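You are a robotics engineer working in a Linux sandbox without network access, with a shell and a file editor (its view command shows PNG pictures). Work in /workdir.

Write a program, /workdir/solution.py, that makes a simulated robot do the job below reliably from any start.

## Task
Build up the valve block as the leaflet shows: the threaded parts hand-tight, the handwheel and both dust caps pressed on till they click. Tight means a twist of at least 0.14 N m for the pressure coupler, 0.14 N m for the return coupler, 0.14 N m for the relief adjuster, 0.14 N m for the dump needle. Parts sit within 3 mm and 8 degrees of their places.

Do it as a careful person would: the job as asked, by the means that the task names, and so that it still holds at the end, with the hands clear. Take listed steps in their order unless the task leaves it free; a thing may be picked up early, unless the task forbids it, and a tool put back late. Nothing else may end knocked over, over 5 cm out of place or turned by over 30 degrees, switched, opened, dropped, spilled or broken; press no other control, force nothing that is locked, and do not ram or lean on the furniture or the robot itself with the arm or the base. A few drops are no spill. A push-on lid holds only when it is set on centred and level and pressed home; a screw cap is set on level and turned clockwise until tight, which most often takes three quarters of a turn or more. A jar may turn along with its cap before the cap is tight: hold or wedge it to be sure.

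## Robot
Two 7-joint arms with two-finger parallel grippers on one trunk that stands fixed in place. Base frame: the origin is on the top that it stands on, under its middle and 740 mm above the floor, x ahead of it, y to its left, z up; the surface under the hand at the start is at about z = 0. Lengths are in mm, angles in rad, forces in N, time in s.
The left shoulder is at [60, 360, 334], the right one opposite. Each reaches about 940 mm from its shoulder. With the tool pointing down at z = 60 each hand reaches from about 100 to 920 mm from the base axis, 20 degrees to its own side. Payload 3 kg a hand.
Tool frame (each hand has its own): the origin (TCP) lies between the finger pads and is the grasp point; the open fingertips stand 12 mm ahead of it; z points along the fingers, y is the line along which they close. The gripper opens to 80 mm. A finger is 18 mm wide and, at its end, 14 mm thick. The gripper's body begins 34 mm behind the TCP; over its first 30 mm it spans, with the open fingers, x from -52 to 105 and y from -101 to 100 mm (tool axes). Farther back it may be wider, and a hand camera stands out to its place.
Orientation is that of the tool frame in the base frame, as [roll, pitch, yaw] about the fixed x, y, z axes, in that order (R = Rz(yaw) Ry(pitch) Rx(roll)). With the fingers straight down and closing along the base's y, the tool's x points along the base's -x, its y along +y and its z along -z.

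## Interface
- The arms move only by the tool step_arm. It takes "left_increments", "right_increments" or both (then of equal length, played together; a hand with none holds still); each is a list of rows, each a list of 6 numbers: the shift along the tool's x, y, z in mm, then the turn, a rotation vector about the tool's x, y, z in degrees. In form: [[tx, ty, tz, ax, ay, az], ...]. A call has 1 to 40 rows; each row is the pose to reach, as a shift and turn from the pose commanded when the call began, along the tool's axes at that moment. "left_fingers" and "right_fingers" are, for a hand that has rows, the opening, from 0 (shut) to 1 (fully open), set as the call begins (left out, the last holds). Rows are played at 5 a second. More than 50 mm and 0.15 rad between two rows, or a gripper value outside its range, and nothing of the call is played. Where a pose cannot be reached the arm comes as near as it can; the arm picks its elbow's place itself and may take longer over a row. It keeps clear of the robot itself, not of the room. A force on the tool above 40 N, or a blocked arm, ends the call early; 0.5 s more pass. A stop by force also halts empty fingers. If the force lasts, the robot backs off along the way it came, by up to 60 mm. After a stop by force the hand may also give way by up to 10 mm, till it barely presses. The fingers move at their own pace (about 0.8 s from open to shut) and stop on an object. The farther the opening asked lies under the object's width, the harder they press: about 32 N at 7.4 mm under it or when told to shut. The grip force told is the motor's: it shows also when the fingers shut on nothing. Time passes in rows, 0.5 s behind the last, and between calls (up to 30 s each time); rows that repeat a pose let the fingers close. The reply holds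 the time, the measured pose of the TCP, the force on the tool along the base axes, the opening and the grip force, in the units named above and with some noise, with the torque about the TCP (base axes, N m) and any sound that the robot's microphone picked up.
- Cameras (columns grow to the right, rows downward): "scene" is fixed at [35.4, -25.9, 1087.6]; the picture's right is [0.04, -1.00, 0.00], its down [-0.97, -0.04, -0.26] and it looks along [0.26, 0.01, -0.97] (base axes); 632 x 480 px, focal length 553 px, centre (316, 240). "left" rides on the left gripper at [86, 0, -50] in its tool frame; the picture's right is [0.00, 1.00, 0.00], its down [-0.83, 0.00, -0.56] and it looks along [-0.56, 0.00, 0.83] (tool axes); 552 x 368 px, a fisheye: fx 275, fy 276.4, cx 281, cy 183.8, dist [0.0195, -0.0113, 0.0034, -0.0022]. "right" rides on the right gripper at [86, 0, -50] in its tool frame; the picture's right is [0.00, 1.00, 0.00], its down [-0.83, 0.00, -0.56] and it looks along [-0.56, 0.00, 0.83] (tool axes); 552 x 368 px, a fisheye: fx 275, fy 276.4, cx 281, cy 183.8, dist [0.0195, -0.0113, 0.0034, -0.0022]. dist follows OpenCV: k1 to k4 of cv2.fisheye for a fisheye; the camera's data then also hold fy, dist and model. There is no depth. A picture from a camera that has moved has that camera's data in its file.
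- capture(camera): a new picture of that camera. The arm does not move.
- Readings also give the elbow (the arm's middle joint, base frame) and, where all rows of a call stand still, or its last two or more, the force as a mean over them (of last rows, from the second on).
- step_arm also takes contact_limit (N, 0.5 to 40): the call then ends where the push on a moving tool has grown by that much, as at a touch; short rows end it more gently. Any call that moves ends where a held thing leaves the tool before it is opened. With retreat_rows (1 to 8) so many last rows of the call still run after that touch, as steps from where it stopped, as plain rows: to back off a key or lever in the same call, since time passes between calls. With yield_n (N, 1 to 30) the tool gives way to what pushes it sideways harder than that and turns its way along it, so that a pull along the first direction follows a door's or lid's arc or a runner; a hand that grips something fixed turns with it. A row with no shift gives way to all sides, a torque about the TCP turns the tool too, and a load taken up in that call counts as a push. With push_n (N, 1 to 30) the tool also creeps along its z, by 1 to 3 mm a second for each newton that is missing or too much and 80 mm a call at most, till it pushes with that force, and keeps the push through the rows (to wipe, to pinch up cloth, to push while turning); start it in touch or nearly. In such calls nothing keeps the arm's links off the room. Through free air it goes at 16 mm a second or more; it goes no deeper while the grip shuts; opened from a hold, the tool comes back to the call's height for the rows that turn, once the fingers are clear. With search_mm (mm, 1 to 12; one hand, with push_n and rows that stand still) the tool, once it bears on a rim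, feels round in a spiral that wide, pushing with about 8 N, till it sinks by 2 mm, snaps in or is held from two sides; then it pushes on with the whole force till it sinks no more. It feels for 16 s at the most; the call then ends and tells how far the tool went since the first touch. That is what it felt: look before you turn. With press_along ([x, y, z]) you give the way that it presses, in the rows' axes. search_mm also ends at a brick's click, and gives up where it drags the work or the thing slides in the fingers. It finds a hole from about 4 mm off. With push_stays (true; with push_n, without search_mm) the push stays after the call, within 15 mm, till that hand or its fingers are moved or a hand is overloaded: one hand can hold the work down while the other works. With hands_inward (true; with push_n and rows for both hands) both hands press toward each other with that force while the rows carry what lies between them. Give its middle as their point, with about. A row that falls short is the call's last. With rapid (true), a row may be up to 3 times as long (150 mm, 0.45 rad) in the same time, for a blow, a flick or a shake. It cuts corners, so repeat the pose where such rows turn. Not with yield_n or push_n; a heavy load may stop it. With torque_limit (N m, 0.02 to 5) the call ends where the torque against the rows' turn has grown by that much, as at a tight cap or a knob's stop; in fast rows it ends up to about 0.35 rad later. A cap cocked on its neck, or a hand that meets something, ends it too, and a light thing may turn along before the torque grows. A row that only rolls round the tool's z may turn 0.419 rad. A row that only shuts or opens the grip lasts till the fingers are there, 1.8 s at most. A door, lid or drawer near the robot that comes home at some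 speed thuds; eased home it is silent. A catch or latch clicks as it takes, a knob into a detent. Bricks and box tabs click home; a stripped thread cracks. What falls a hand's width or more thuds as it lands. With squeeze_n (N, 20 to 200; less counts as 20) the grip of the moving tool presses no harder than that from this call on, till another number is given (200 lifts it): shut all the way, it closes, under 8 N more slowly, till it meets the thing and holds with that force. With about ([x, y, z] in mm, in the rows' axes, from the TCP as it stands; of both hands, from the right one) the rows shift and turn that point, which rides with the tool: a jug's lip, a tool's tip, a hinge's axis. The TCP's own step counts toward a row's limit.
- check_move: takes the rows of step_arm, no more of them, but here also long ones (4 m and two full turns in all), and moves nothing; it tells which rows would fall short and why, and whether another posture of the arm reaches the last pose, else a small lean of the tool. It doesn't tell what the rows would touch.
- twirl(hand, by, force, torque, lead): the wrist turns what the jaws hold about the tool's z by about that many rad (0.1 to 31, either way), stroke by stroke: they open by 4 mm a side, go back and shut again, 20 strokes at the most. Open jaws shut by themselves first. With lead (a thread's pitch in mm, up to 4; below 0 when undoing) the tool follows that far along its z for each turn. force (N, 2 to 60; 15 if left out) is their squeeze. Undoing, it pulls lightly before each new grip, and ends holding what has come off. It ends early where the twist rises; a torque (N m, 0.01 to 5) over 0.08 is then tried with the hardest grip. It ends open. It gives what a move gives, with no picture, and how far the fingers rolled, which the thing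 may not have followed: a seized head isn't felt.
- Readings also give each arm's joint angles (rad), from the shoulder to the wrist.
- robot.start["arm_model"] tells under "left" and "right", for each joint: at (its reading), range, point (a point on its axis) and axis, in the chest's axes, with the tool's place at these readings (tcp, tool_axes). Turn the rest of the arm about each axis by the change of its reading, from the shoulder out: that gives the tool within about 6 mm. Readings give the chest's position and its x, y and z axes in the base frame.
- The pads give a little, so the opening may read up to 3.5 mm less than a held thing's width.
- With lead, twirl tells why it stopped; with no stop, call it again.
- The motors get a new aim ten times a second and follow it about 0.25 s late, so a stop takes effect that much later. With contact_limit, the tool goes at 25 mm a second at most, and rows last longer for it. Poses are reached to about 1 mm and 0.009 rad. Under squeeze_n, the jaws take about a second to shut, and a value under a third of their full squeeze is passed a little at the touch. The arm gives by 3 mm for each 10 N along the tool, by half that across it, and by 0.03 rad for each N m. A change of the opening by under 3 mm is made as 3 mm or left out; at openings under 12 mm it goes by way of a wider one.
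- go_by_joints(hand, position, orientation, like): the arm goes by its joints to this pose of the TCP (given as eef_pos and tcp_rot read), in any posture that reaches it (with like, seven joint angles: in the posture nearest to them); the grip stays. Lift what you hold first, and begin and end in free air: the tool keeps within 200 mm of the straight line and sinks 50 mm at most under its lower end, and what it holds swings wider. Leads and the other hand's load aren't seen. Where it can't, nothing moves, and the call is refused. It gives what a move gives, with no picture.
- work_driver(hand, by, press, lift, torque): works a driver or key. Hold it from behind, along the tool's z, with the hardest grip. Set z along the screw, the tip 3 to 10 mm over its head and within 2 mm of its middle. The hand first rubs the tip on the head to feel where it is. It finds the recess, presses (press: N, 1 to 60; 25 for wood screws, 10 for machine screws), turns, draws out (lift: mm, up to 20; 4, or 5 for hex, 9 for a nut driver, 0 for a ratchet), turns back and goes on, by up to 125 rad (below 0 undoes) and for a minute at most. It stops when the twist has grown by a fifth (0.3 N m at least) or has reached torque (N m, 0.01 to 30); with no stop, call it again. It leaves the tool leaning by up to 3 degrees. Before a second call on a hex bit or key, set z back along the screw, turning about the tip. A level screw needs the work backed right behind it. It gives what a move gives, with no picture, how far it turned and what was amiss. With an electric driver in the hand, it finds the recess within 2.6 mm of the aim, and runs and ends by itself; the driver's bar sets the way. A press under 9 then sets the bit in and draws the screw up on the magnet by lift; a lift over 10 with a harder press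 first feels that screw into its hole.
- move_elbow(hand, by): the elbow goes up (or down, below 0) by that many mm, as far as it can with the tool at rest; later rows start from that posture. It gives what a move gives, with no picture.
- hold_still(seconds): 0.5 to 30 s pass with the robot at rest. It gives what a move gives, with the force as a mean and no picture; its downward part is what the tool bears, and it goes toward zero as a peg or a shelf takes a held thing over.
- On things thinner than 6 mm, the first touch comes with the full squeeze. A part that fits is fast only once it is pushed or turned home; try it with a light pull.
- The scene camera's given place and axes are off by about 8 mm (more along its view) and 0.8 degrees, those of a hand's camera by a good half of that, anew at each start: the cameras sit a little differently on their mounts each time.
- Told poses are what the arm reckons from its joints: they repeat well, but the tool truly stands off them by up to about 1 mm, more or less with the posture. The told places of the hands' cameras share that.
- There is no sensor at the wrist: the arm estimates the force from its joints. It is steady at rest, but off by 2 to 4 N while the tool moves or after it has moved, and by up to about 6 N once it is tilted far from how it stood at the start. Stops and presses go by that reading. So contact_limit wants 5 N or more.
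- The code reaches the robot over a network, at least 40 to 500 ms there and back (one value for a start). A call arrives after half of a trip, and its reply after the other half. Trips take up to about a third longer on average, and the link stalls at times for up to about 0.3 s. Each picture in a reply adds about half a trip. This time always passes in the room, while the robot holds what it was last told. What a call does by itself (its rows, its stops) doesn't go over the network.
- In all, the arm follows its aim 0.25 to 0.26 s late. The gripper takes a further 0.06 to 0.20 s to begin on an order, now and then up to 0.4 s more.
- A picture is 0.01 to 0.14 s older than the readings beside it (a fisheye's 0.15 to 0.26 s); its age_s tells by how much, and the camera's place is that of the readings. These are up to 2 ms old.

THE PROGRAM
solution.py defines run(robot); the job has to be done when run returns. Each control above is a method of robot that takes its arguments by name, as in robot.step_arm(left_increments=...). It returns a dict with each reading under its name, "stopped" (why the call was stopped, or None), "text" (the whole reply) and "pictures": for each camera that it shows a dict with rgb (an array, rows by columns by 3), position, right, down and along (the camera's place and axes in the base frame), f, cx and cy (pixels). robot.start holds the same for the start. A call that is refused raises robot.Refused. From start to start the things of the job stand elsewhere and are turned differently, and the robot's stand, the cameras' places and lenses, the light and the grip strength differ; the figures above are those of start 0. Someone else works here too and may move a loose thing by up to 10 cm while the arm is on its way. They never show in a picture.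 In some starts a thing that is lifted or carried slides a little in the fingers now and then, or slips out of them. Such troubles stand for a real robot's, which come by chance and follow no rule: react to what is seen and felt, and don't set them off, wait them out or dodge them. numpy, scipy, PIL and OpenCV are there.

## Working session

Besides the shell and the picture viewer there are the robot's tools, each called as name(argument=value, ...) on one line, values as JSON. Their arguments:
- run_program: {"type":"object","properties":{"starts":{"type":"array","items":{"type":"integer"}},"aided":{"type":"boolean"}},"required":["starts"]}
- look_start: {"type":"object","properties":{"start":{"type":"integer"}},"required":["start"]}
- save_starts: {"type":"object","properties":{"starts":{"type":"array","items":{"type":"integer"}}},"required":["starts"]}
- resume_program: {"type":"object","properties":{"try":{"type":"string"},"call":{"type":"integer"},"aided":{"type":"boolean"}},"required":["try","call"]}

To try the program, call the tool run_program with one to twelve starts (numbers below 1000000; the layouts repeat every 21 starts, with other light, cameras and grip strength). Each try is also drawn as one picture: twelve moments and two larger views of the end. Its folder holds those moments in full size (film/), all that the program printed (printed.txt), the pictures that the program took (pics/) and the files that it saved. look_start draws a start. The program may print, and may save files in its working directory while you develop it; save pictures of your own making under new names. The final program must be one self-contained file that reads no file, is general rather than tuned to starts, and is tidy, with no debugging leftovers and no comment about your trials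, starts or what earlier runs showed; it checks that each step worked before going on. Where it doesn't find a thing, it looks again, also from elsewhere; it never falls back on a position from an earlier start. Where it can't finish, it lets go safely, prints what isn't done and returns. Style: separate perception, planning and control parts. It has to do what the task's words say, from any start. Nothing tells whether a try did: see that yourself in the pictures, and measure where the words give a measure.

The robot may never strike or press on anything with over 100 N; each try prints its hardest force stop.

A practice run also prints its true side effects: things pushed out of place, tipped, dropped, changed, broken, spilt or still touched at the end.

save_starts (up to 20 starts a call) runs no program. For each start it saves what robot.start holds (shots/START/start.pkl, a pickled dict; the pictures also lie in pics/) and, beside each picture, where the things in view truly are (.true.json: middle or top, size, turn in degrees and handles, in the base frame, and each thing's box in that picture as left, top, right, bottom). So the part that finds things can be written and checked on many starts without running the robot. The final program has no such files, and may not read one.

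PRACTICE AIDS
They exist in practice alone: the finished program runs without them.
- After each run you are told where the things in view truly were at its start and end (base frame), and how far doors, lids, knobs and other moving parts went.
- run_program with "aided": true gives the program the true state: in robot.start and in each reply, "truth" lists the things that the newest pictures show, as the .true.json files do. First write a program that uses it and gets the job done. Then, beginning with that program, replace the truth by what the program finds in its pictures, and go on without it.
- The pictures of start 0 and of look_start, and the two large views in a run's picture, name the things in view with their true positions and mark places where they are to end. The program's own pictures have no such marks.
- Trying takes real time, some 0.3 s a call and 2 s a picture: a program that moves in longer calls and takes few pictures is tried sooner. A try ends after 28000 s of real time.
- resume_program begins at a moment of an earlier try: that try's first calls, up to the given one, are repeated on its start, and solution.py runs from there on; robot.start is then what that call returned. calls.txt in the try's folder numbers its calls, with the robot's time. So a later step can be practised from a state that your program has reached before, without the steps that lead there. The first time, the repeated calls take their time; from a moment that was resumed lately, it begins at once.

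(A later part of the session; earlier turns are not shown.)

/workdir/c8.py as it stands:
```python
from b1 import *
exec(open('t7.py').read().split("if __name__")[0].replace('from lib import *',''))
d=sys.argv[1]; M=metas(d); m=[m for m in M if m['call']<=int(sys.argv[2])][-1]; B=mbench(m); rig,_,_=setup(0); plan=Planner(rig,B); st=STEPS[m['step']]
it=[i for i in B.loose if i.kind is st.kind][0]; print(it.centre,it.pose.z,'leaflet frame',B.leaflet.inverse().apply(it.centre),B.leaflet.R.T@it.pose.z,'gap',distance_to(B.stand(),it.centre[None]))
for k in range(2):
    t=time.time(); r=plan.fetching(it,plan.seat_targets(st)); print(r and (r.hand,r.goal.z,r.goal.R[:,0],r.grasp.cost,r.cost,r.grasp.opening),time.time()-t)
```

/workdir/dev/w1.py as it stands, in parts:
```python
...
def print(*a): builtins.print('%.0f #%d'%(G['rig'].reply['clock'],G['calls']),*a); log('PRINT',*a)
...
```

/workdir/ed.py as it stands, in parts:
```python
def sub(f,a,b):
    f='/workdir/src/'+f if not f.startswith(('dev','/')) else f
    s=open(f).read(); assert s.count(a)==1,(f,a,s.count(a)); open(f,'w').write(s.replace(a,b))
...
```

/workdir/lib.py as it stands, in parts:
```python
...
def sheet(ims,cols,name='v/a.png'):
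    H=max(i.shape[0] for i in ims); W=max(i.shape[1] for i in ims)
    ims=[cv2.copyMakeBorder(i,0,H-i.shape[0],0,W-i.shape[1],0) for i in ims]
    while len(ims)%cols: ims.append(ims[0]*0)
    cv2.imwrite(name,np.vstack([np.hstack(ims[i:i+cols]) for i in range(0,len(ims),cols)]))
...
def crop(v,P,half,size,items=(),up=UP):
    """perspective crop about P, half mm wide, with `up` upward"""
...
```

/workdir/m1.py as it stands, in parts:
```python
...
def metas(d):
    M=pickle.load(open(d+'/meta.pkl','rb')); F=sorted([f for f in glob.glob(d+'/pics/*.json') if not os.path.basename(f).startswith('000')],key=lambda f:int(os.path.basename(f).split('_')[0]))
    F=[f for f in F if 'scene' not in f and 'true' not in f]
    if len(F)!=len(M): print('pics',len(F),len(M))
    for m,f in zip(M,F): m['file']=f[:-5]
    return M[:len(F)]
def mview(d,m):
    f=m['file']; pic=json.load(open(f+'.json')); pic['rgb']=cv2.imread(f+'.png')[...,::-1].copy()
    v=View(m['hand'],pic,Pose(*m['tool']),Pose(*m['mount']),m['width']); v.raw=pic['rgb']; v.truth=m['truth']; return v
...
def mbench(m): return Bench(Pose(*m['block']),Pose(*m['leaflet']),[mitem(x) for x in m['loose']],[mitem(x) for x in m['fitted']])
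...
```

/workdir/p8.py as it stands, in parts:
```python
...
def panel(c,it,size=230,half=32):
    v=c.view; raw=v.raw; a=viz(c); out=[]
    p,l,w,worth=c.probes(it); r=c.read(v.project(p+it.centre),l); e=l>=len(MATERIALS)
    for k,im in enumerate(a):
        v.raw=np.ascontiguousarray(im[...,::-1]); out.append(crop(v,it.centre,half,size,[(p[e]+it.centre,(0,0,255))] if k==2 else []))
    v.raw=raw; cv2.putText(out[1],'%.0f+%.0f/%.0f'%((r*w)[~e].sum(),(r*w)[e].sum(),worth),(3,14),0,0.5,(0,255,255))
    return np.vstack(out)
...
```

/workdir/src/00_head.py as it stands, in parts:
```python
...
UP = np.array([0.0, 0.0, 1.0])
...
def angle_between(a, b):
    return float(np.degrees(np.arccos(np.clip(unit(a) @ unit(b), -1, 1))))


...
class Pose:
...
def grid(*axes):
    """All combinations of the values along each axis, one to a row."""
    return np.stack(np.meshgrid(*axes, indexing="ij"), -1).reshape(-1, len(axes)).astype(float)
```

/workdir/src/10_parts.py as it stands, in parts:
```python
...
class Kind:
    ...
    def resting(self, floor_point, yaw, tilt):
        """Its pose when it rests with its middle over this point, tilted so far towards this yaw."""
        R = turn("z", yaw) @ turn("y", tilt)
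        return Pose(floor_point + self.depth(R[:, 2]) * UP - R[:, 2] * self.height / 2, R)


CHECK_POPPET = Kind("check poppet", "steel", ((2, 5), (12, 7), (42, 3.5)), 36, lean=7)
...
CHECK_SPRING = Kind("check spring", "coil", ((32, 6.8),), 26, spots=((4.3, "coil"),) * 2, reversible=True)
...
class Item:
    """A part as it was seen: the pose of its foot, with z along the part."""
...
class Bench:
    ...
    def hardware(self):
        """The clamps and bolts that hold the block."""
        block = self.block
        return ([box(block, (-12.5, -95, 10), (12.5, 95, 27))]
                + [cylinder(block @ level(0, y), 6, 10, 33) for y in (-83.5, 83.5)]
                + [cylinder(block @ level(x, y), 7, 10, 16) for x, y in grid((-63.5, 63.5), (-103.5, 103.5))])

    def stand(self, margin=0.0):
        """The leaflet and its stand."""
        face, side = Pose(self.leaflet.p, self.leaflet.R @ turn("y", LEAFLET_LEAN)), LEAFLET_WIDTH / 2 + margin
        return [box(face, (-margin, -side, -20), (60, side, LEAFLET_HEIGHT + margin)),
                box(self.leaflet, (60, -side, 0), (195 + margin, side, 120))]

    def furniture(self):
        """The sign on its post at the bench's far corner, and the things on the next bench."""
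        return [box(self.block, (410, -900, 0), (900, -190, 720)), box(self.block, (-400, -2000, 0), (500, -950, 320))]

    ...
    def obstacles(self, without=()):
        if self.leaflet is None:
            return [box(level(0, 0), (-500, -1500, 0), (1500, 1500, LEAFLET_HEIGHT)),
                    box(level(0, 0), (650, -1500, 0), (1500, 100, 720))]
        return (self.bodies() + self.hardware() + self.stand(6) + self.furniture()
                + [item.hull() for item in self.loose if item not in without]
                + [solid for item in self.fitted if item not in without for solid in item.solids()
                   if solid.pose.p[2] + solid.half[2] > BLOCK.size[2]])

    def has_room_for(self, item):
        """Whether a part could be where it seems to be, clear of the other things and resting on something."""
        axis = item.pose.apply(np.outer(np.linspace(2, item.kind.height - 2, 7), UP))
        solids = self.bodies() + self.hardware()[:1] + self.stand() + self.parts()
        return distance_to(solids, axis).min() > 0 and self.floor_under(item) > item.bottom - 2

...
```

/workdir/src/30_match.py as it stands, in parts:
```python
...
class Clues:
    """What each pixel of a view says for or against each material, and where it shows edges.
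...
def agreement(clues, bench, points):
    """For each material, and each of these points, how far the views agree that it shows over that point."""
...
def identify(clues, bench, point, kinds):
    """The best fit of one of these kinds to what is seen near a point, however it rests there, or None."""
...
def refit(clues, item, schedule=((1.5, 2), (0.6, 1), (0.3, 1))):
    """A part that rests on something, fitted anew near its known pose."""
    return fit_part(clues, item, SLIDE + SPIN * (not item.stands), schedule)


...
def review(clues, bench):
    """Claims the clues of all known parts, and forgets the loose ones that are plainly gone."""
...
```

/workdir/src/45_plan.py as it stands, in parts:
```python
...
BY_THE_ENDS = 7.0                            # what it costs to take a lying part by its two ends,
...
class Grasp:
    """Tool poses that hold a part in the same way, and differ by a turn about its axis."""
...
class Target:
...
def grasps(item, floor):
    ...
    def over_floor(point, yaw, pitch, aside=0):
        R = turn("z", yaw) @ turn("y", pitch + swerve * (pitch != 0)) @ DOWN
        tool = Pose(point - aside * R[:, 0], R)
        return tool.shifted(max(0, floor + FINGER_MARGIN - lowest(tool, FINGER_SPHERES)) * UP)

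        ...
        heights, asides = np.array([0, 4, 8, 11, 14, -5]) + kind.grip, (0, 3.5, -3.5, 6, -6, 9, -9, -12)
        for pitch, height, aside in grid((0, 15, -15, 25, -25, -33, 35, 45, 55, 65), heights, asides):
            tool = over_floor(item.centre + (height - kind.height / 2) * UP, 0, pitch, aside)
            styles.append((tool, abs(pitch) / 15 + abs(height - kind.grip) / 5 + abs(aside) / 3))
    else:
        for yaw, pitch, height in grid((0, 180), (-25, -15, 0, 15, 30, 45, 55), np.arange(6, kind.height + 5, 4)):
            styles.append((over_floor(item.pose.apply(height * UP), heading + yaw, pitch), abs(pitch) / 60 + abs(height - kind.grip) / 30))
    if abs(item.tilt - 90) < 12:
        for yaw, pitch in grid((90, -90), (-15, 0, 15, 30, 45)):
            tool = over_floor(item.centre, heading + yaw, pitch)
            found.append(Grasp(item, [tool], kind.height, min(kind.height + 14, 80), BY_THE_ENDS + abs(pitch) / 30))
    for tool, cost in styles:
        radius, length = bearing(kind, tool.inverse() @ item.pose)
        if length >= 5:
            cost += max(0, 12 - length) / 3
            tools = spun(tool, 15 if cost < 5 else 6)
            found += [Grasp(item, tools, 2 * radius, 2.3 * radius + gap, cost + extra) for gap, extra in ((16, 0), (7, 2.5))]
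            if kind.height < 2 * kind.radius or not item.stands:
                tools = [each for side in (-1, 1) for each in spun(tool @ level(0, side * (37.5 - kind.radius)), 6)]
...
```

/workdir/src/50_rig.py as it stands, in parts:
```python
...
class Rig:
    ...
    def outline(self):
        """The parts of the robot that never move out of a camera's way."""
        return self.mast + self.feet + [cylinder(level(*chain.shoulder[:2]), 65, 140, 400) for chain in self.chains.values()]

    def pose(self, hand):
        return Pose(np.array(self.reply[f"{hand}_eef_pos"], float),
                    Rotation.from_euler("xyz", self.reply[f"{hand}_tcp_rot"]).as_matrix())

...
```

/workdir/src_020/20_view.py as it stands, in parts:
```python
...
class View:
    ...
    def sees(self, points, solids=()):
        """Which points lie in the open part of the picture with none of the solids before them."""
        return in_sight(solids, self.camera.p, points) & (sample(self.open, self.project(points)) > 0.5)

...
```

```bash
cd /workdir && python - <<'E'
from ed import sub, between
sub('45_plan.py','''        for yaw, pitch in grid((90, -90), (-15, 0, 15, 30, 45)):
            tool = over_floor(item.centre, heading + yaw, pitch)
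            found.append(Grasp(item, [tool], kind.height, min(kind.height + 14, 80), BY_THE_ENDS + abs(pitch) / 30))''','''        for yaw, pitch, aside in grid((90, -90), (-25, -15, 0, 15, 30, 45), (0, 5, -5)):
            tool, cost = over_floor(item.centre, heading + yaw, pitch, aside), BY_THE_ENDS + abs(pitch) / 30 + abs(aside) / 3
            found.append(Grasp(item, [tool], kind.height, min(kind.height + 14, 80), cost))''')
sub('10_parts.py','self.hardware() + self.stand(6) + self.furniture()','self.hardware() + self.stand(4) + self.furniture()')
E
OMP_NUM_THREADS=1 python c8.py runs/028_start7 357; grep -n "def crop\|def panel" -A8 p8.py | head -30; cat > c9.py <<'E'
from b1 import *
d='runs/028_start9'; M=metas(d); p=np.array([218,-183,66.]); ims=[]
for m in M:
    if m['call']>203:
        cam=Pose(*m['tool'])@Pose(*m['mount']); dist=np.linalg.norm(cam.p-p)
        if dist<260 and angle_between(p-cam.p,cam.z)<30:
            v=mview(d,m)
            if v.sees(p[None])[0]: ims.append((dist,crop(v,p,50,260),m['call'],m['tag']))
ims.sort(key=lambda x:x[0]); print([(round(a),c,t) for a,b,c,t in ims[:8]]); print([t for t in m['truth'] if 'check pop' in t['name']])
sheet([i[1] for i in ims[:8]],4)
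E
OMP_NUM_THREADS=1 python c9.py
```

```text
[446.  -21.9   6.8] [0.23 0.97 0.  ] leaflet frame [ -11.51 -110.13    6.8 ] [0.12 0.99 0.  ] gap [13.34]
None 4.652428388595581
None 4.631975889205933
2:def panel(c,it,size=230,half=32):
3-    v=c.view; raw=v.raw; a=viz(c); out=[]
4-    p,l,w,worth=c.probes(it); r=c.read(v.project(p+it.centre),l); e=l>=len(MATERIALS)
5-    for k,im in enumerate(a):
6-        v.raw=np.ascontiguousarray(im[...,::-1]); out.append(crop(v,it.centre,half,size,[(p[e]+it.centre,(0,0,255))] if k==2 else []))
7-    v.raw=raw; cv2.putText(out[1],'%.0f+%.0f/%.0f'%((r*w)[~e].sum(),(r*w)[e].sum(),worth),(3,14),0,0.5,(0,255,255))
8-    return np.vstack(out)
9-if __name__=='__main__':
10-  ims=[]
[(168, 428, '/bring/inspect'), (168, 398, '/bring/inspect'), (174, 425, '/bring/inspect'), (174, 406, '/bring/inspect'), (186, 208, '/bring/search'), (192, 500, '/bring/search'), (204, 435, '/bring/search'), (204, 384, '/bring/search')]
[{'name': 'check poppet', 'centre': [268.0, -194.0, 51.0], 'size': [14.0, 14.0, 42.0], 'yaw': 20.0, 'tilt': 0, 'foot_top_z': [30.0, 72.0]}, {'name': 'check poppet', 'centre': [218.0, -183.0, 66.0], 'size': [14.0, 14.0, 42.0], 'yaw': 101.0, 'tilt': 97, 'foot_top_z': [55.0, 77.0]}]
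```

View /workdir/v/a.png

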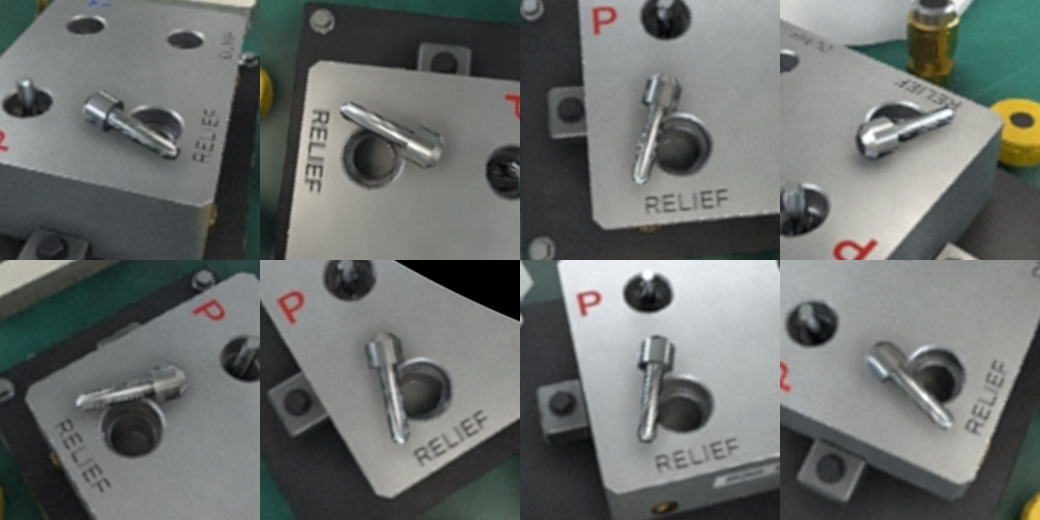

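```bash
cd /workdir && grep "inspect\|searched" runs/028_start9/log.txt | cut -c1-200 | tail -12; cat > c10.py <<'E'
from b1 import *
d='runs/028_start9'; M=metas(d); p=np.array([218,-183,66.]); ims=[]
for calls in ((425,428),(398,406)):
    g=[m for m in M if m['call'] in calls]; B=mbench(g[-1]); B.loose=[i for i in B.loose if np.linalg.norm(i.centre-p)>40]
    for wary in (True,False):
        clues=[Clues(mview(d,m),B,RIG.outline(),wary) for m in g]; review(clues,B); k=CHECK_POPPET
        it=max((refit(clues,Item(k,k.resting(p*(1,1,0)+60*UP,y,97))) for y in range(0,360,10)),key=lambda i:i.support)
        j=identify(clues,B,p*(1,1,0),[k,CHECK_SPRING]); heat=agreement(clues,B,p*(1,1,0)+grid((-8,0,8),(-8,0,8),(0,))).max(1)
        print(wary,it.centre,it.pose.z,'%.2f %.0f'%(it.match,it.support),B.has_room_for(it),j and (j.kind.name,j.centre,round(j.tilt),round(j.match,2)),heat)
        if wary: ims+=[panel(c,it,250,40) for c in clues]
sheet(ims,4)
E
OMP_NUM_THREADS=1 python c10.py
```

```text
  300.1 #148 inspect check poppet c[  54.4 -148.6   21. ] tilt0.0 m0.42 s535 ERR[ 0.4 -0.6  0. ] ttilt0
  340.0 #170 inspect check poppet c[ 59.6 -82.2  21. ] tilt0.0 m0.39 s503 ERR[-0.4 -1.2  0. ] ttilt0
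  679.5 #353 searched check poppet []
  773.2 #394 searched check poppet ['check poppet c[ 225.9 -191.3   76. ] tilt39.3 m0.15 s220 ERR[ 7.9 -8.3 10. ] ttilt97']
  820.6 #406 inspect None
  846.1 #422 searched check poppet ['check poppet c[ 217.9 -184.1   66. ] tilt97.0 m0.15 s223 ERR[-0.1 -1.1  0. ] ttilt97']
  866.7 #428 inspect None
 1196.2 #571 searched check poppet []
True [ 217.7  -179.1    66.03] [-0.9   0.43 -0.12] 0.05 70 True ('check spring', array([ 220.4, -184.6,   66.8]), 90, np.float64(0.13)) [0.25 0.   0.36 0.2  0.   0.   0.   0.   0.  ]
False [ 218.3  -186.9    66.03] [ 0.97  0.2  -0.12] 0.16 263 True ('check spring', array([ 216. , -189.4,   66.8]), 90, np.float64(0.35)) [0.63 0.3  0.62 0.63 0.   0.   0.   0.   0.  ]
True [ 221.6  -180.9    66.03] [-0.95  0.28 -0.12] 0.06 71 True ('check poppet', array([ 224.  , -180.6 ,   66.03]), 97, np.float64(0.07)) [0.31 0.18 0.29 0.26 0.   0.   0.   0.   0.  ]
False [ 218.6  -182.7    66.03] [-0.94  0.33 -0.12] 0.14 227 True ('check spring', array([ 221.2, -188.6,   66.8]), 90, np.float64(0.26)) [0.42 0.19 0.58 0.5  0.   0.   0.   0.   0.  ]
```

View /workdir/v/a.png

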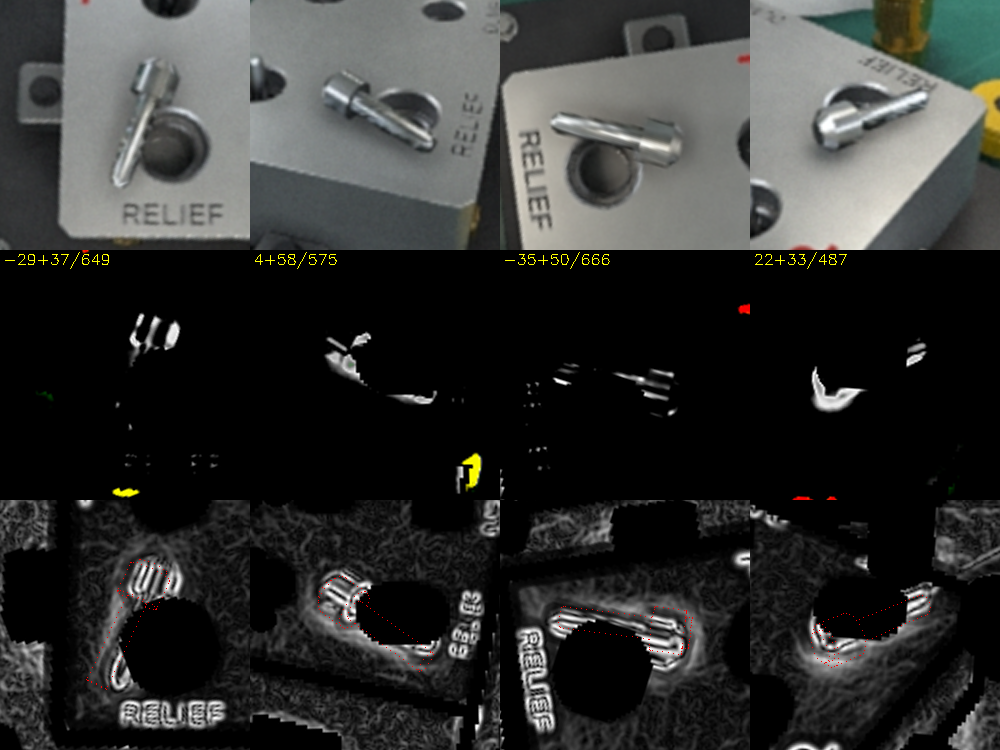

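```bash
cd /workdir && cat src/*.py dev/w1.py > solution.py && wc -l src/*.py && ls && cat c6.py && cat c8.py && cat c9.py c10.py
```

```text
   158 src/00_head.py
   269 src/10_parts.py
   143 src/20_view.py
   118 src/25_scene.py
   333 src/30_match.py
   265 src/40_kin.py
   381 src/45_plan.py
   212 src/50_rig.py
   130 src/60_look.py
   135 src/70_work.py
   133 src/80_job.py
  2277 total
__pycache__
b1.py
b2.py
b3.py
b4.py
b5.py
c1.py
c10.py
c2.py
c3.py
c4.py
c5.py
c6.py
c7.py
c8.py
c9.py
cal.pkl
cases.pkl
dev
ed.py
g1.py
g2.py
g3.py
g4.py
held.pkl
k1.pkl
k1.py
k10.py
k11.pkl
k11.py
k12.py
k13.py
k14.py
k15.py
k16.py
k2.py
k3.py
k4.py
k5.py
k6.py
k7.py
k8.py
k9.py
layouts.pkl
lib.py
m1.py
m2.py
m3.py
m4.py
m5.py
m6.py
mc1.pkl
mc2.pkl
o0.pkl
o1.pkl
o1.txt
o2.txt
p1.py
p10.py
p11.py
p2.py
p3.py
p4.py
p5.py
p6.py
p7.py
p8.py
p9.py
pics
prof.py
r1.pkl
r1.py
r2.py
runs
sheet.py
shots
show.py
solution.py
solution_018.py
src
src_017
src_020
src_old
start0
t1.py
t10.py
t11.py
t12.py
t13.py
t14.py
t15.py
t16.py
t17.py
t18.py
t19.py
t2.py
t20.py
t21.py
t3.py
t4.py
t5.py
t6.py
t7.py
t8.py
t9.py
tints.pkl
v
from t7 import *
for l in map(int,sys.argv[1:]):
    rig,bench,plan=setup(l); out=[]
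    for step in STEPS:
        item=[i for i in bench.loose if i.kind is step.kind][0]; t=time.time()
        seats=plan.seat_targets(step); r=plan.fetching(item,seats)
        if not r or r.cost>10.5: out.append(f"{step.kind.name} {item.centre[:2].round()} t{item.tilt:.0f} "+(f"{r.hand[0]} {'direct' if r.targets is seats else 'detour'} {r.grasp.cost:.1f}/{r.cost:.1f} o{r.grasp.opening:.0f} len{bearing(item.kind,r.grasp.held(r.goal).pose)[1]}" if r else 'NONE')+' %.0fs'%(time.time()-t))
        bench.loose.remove(item); bench.fitted.append(Item(step.kind,bench.seat(step,step.home)))
        if step.fastening=='screw':
            u=plan.turning(step)
            if not u: out.append('NOTURN '+str(step))
            elif rig.chains[u.hand].room(u.posture)<0.2: out.append(f'turn {step.port} {u.hand} room {rig.chains[u.hand].room(u.posture):.2f}')
        if plan.touching(step) is None: out.append('NOTOUCH '+str(step))
    print(l,out,flush=True)
from b1 import *
exec(open('t7.py').read().split("if __name__")[0].replace('from lib import *',''))
d=sys.argv[1]; M=metas(d); m=[m for m in M if m['call']<=int(sys.argv[2])][-1]; B=mbench(m); rig,_,_=setup(0); plan=Planner(rig,B); st=STEPS[m['step']]
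it=[i for i in B.loose if i.kind is st.kind][0]; print(it.centre,it.pose.z,'leaflet frame',B.leaflet.inverse().apply(it.centre),B.leaflet.R.T@it.pose.z,'gap',distance_to(B.stand(),it.centre[None]))
for k in range(2):
    t=time.time(); r=plan.fetching(it,plan.seat_targets(st)); print(r and (r.hand,r.goal.z,r.goal.R[:,0],r.grasp.cost,r.cost,r.grasp.opening),time.time()-t)
from b1 import *
d='runs/028_start9'; M=metas(d); p=np.array([218,-183,66.]); ims=[]
for m in M:
    if m['call']>203:
        cam=Pose(*m['tool'])@Pose(*m['mount']); dist=np.linalg.norm(cam.p-p)
        if dist<260 and angle_between(p-cam.p,cam.z)<30:
            v=mview(d,m)
            if v.sees(p[None])[0]: ims.append((dist,crop(v,p,50,260),m['call'],m['tag']))
ims.sort(key=lambda x:x[0]); print([(round(a),c,t) for a,b,c,t in ims[:8]]); print([t for t in m['truth'] if 'check pop' in t['name']])
sheet([i[1] for i in ims[:8]],4)
from b1 import *
d='runs/028_start9'; M=metas(d); p=np.array([218,-183,66.]); ims=[]
for calls in ((425,428),(398,406)):
    g=[m for m in M if m['call'] in calls]; B=mbench(g[-1]); B.loose=[i for i in B.loose if np.linalg.norm(i.centre-p)>40]
    for wary in (True,False):
        clues=[Clues(mview(d,m),B,RIG.outline(),wary) for m in g]; review(clues,B); k=CHECK_POPPET
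        it=max((refit(clues,Item(k,k.resting(p*(1,1,0)+60*UP,y,97))) for y in range(0,360,10)),key=lambda i:i.support)
        j=identify(clues,B,p*(1,1,0),[k,CHECK_SPRING]); heat=agreement(clues,B,p*(1,1,0)+grid((-8,0,8),(-8,0,8),(0,))).max(1)
        print(wary,it.centre,it.pose.z,'%.2f %.0f'%(it.match,it.support),B.has_room_for(it),j and (j.kind.name,j.centre,round(j.tilt),round(j.match,2)),heat)
        if wary: ims+=[panel(c,it,250,40) for c in clues]
sheet(ims,4)
```

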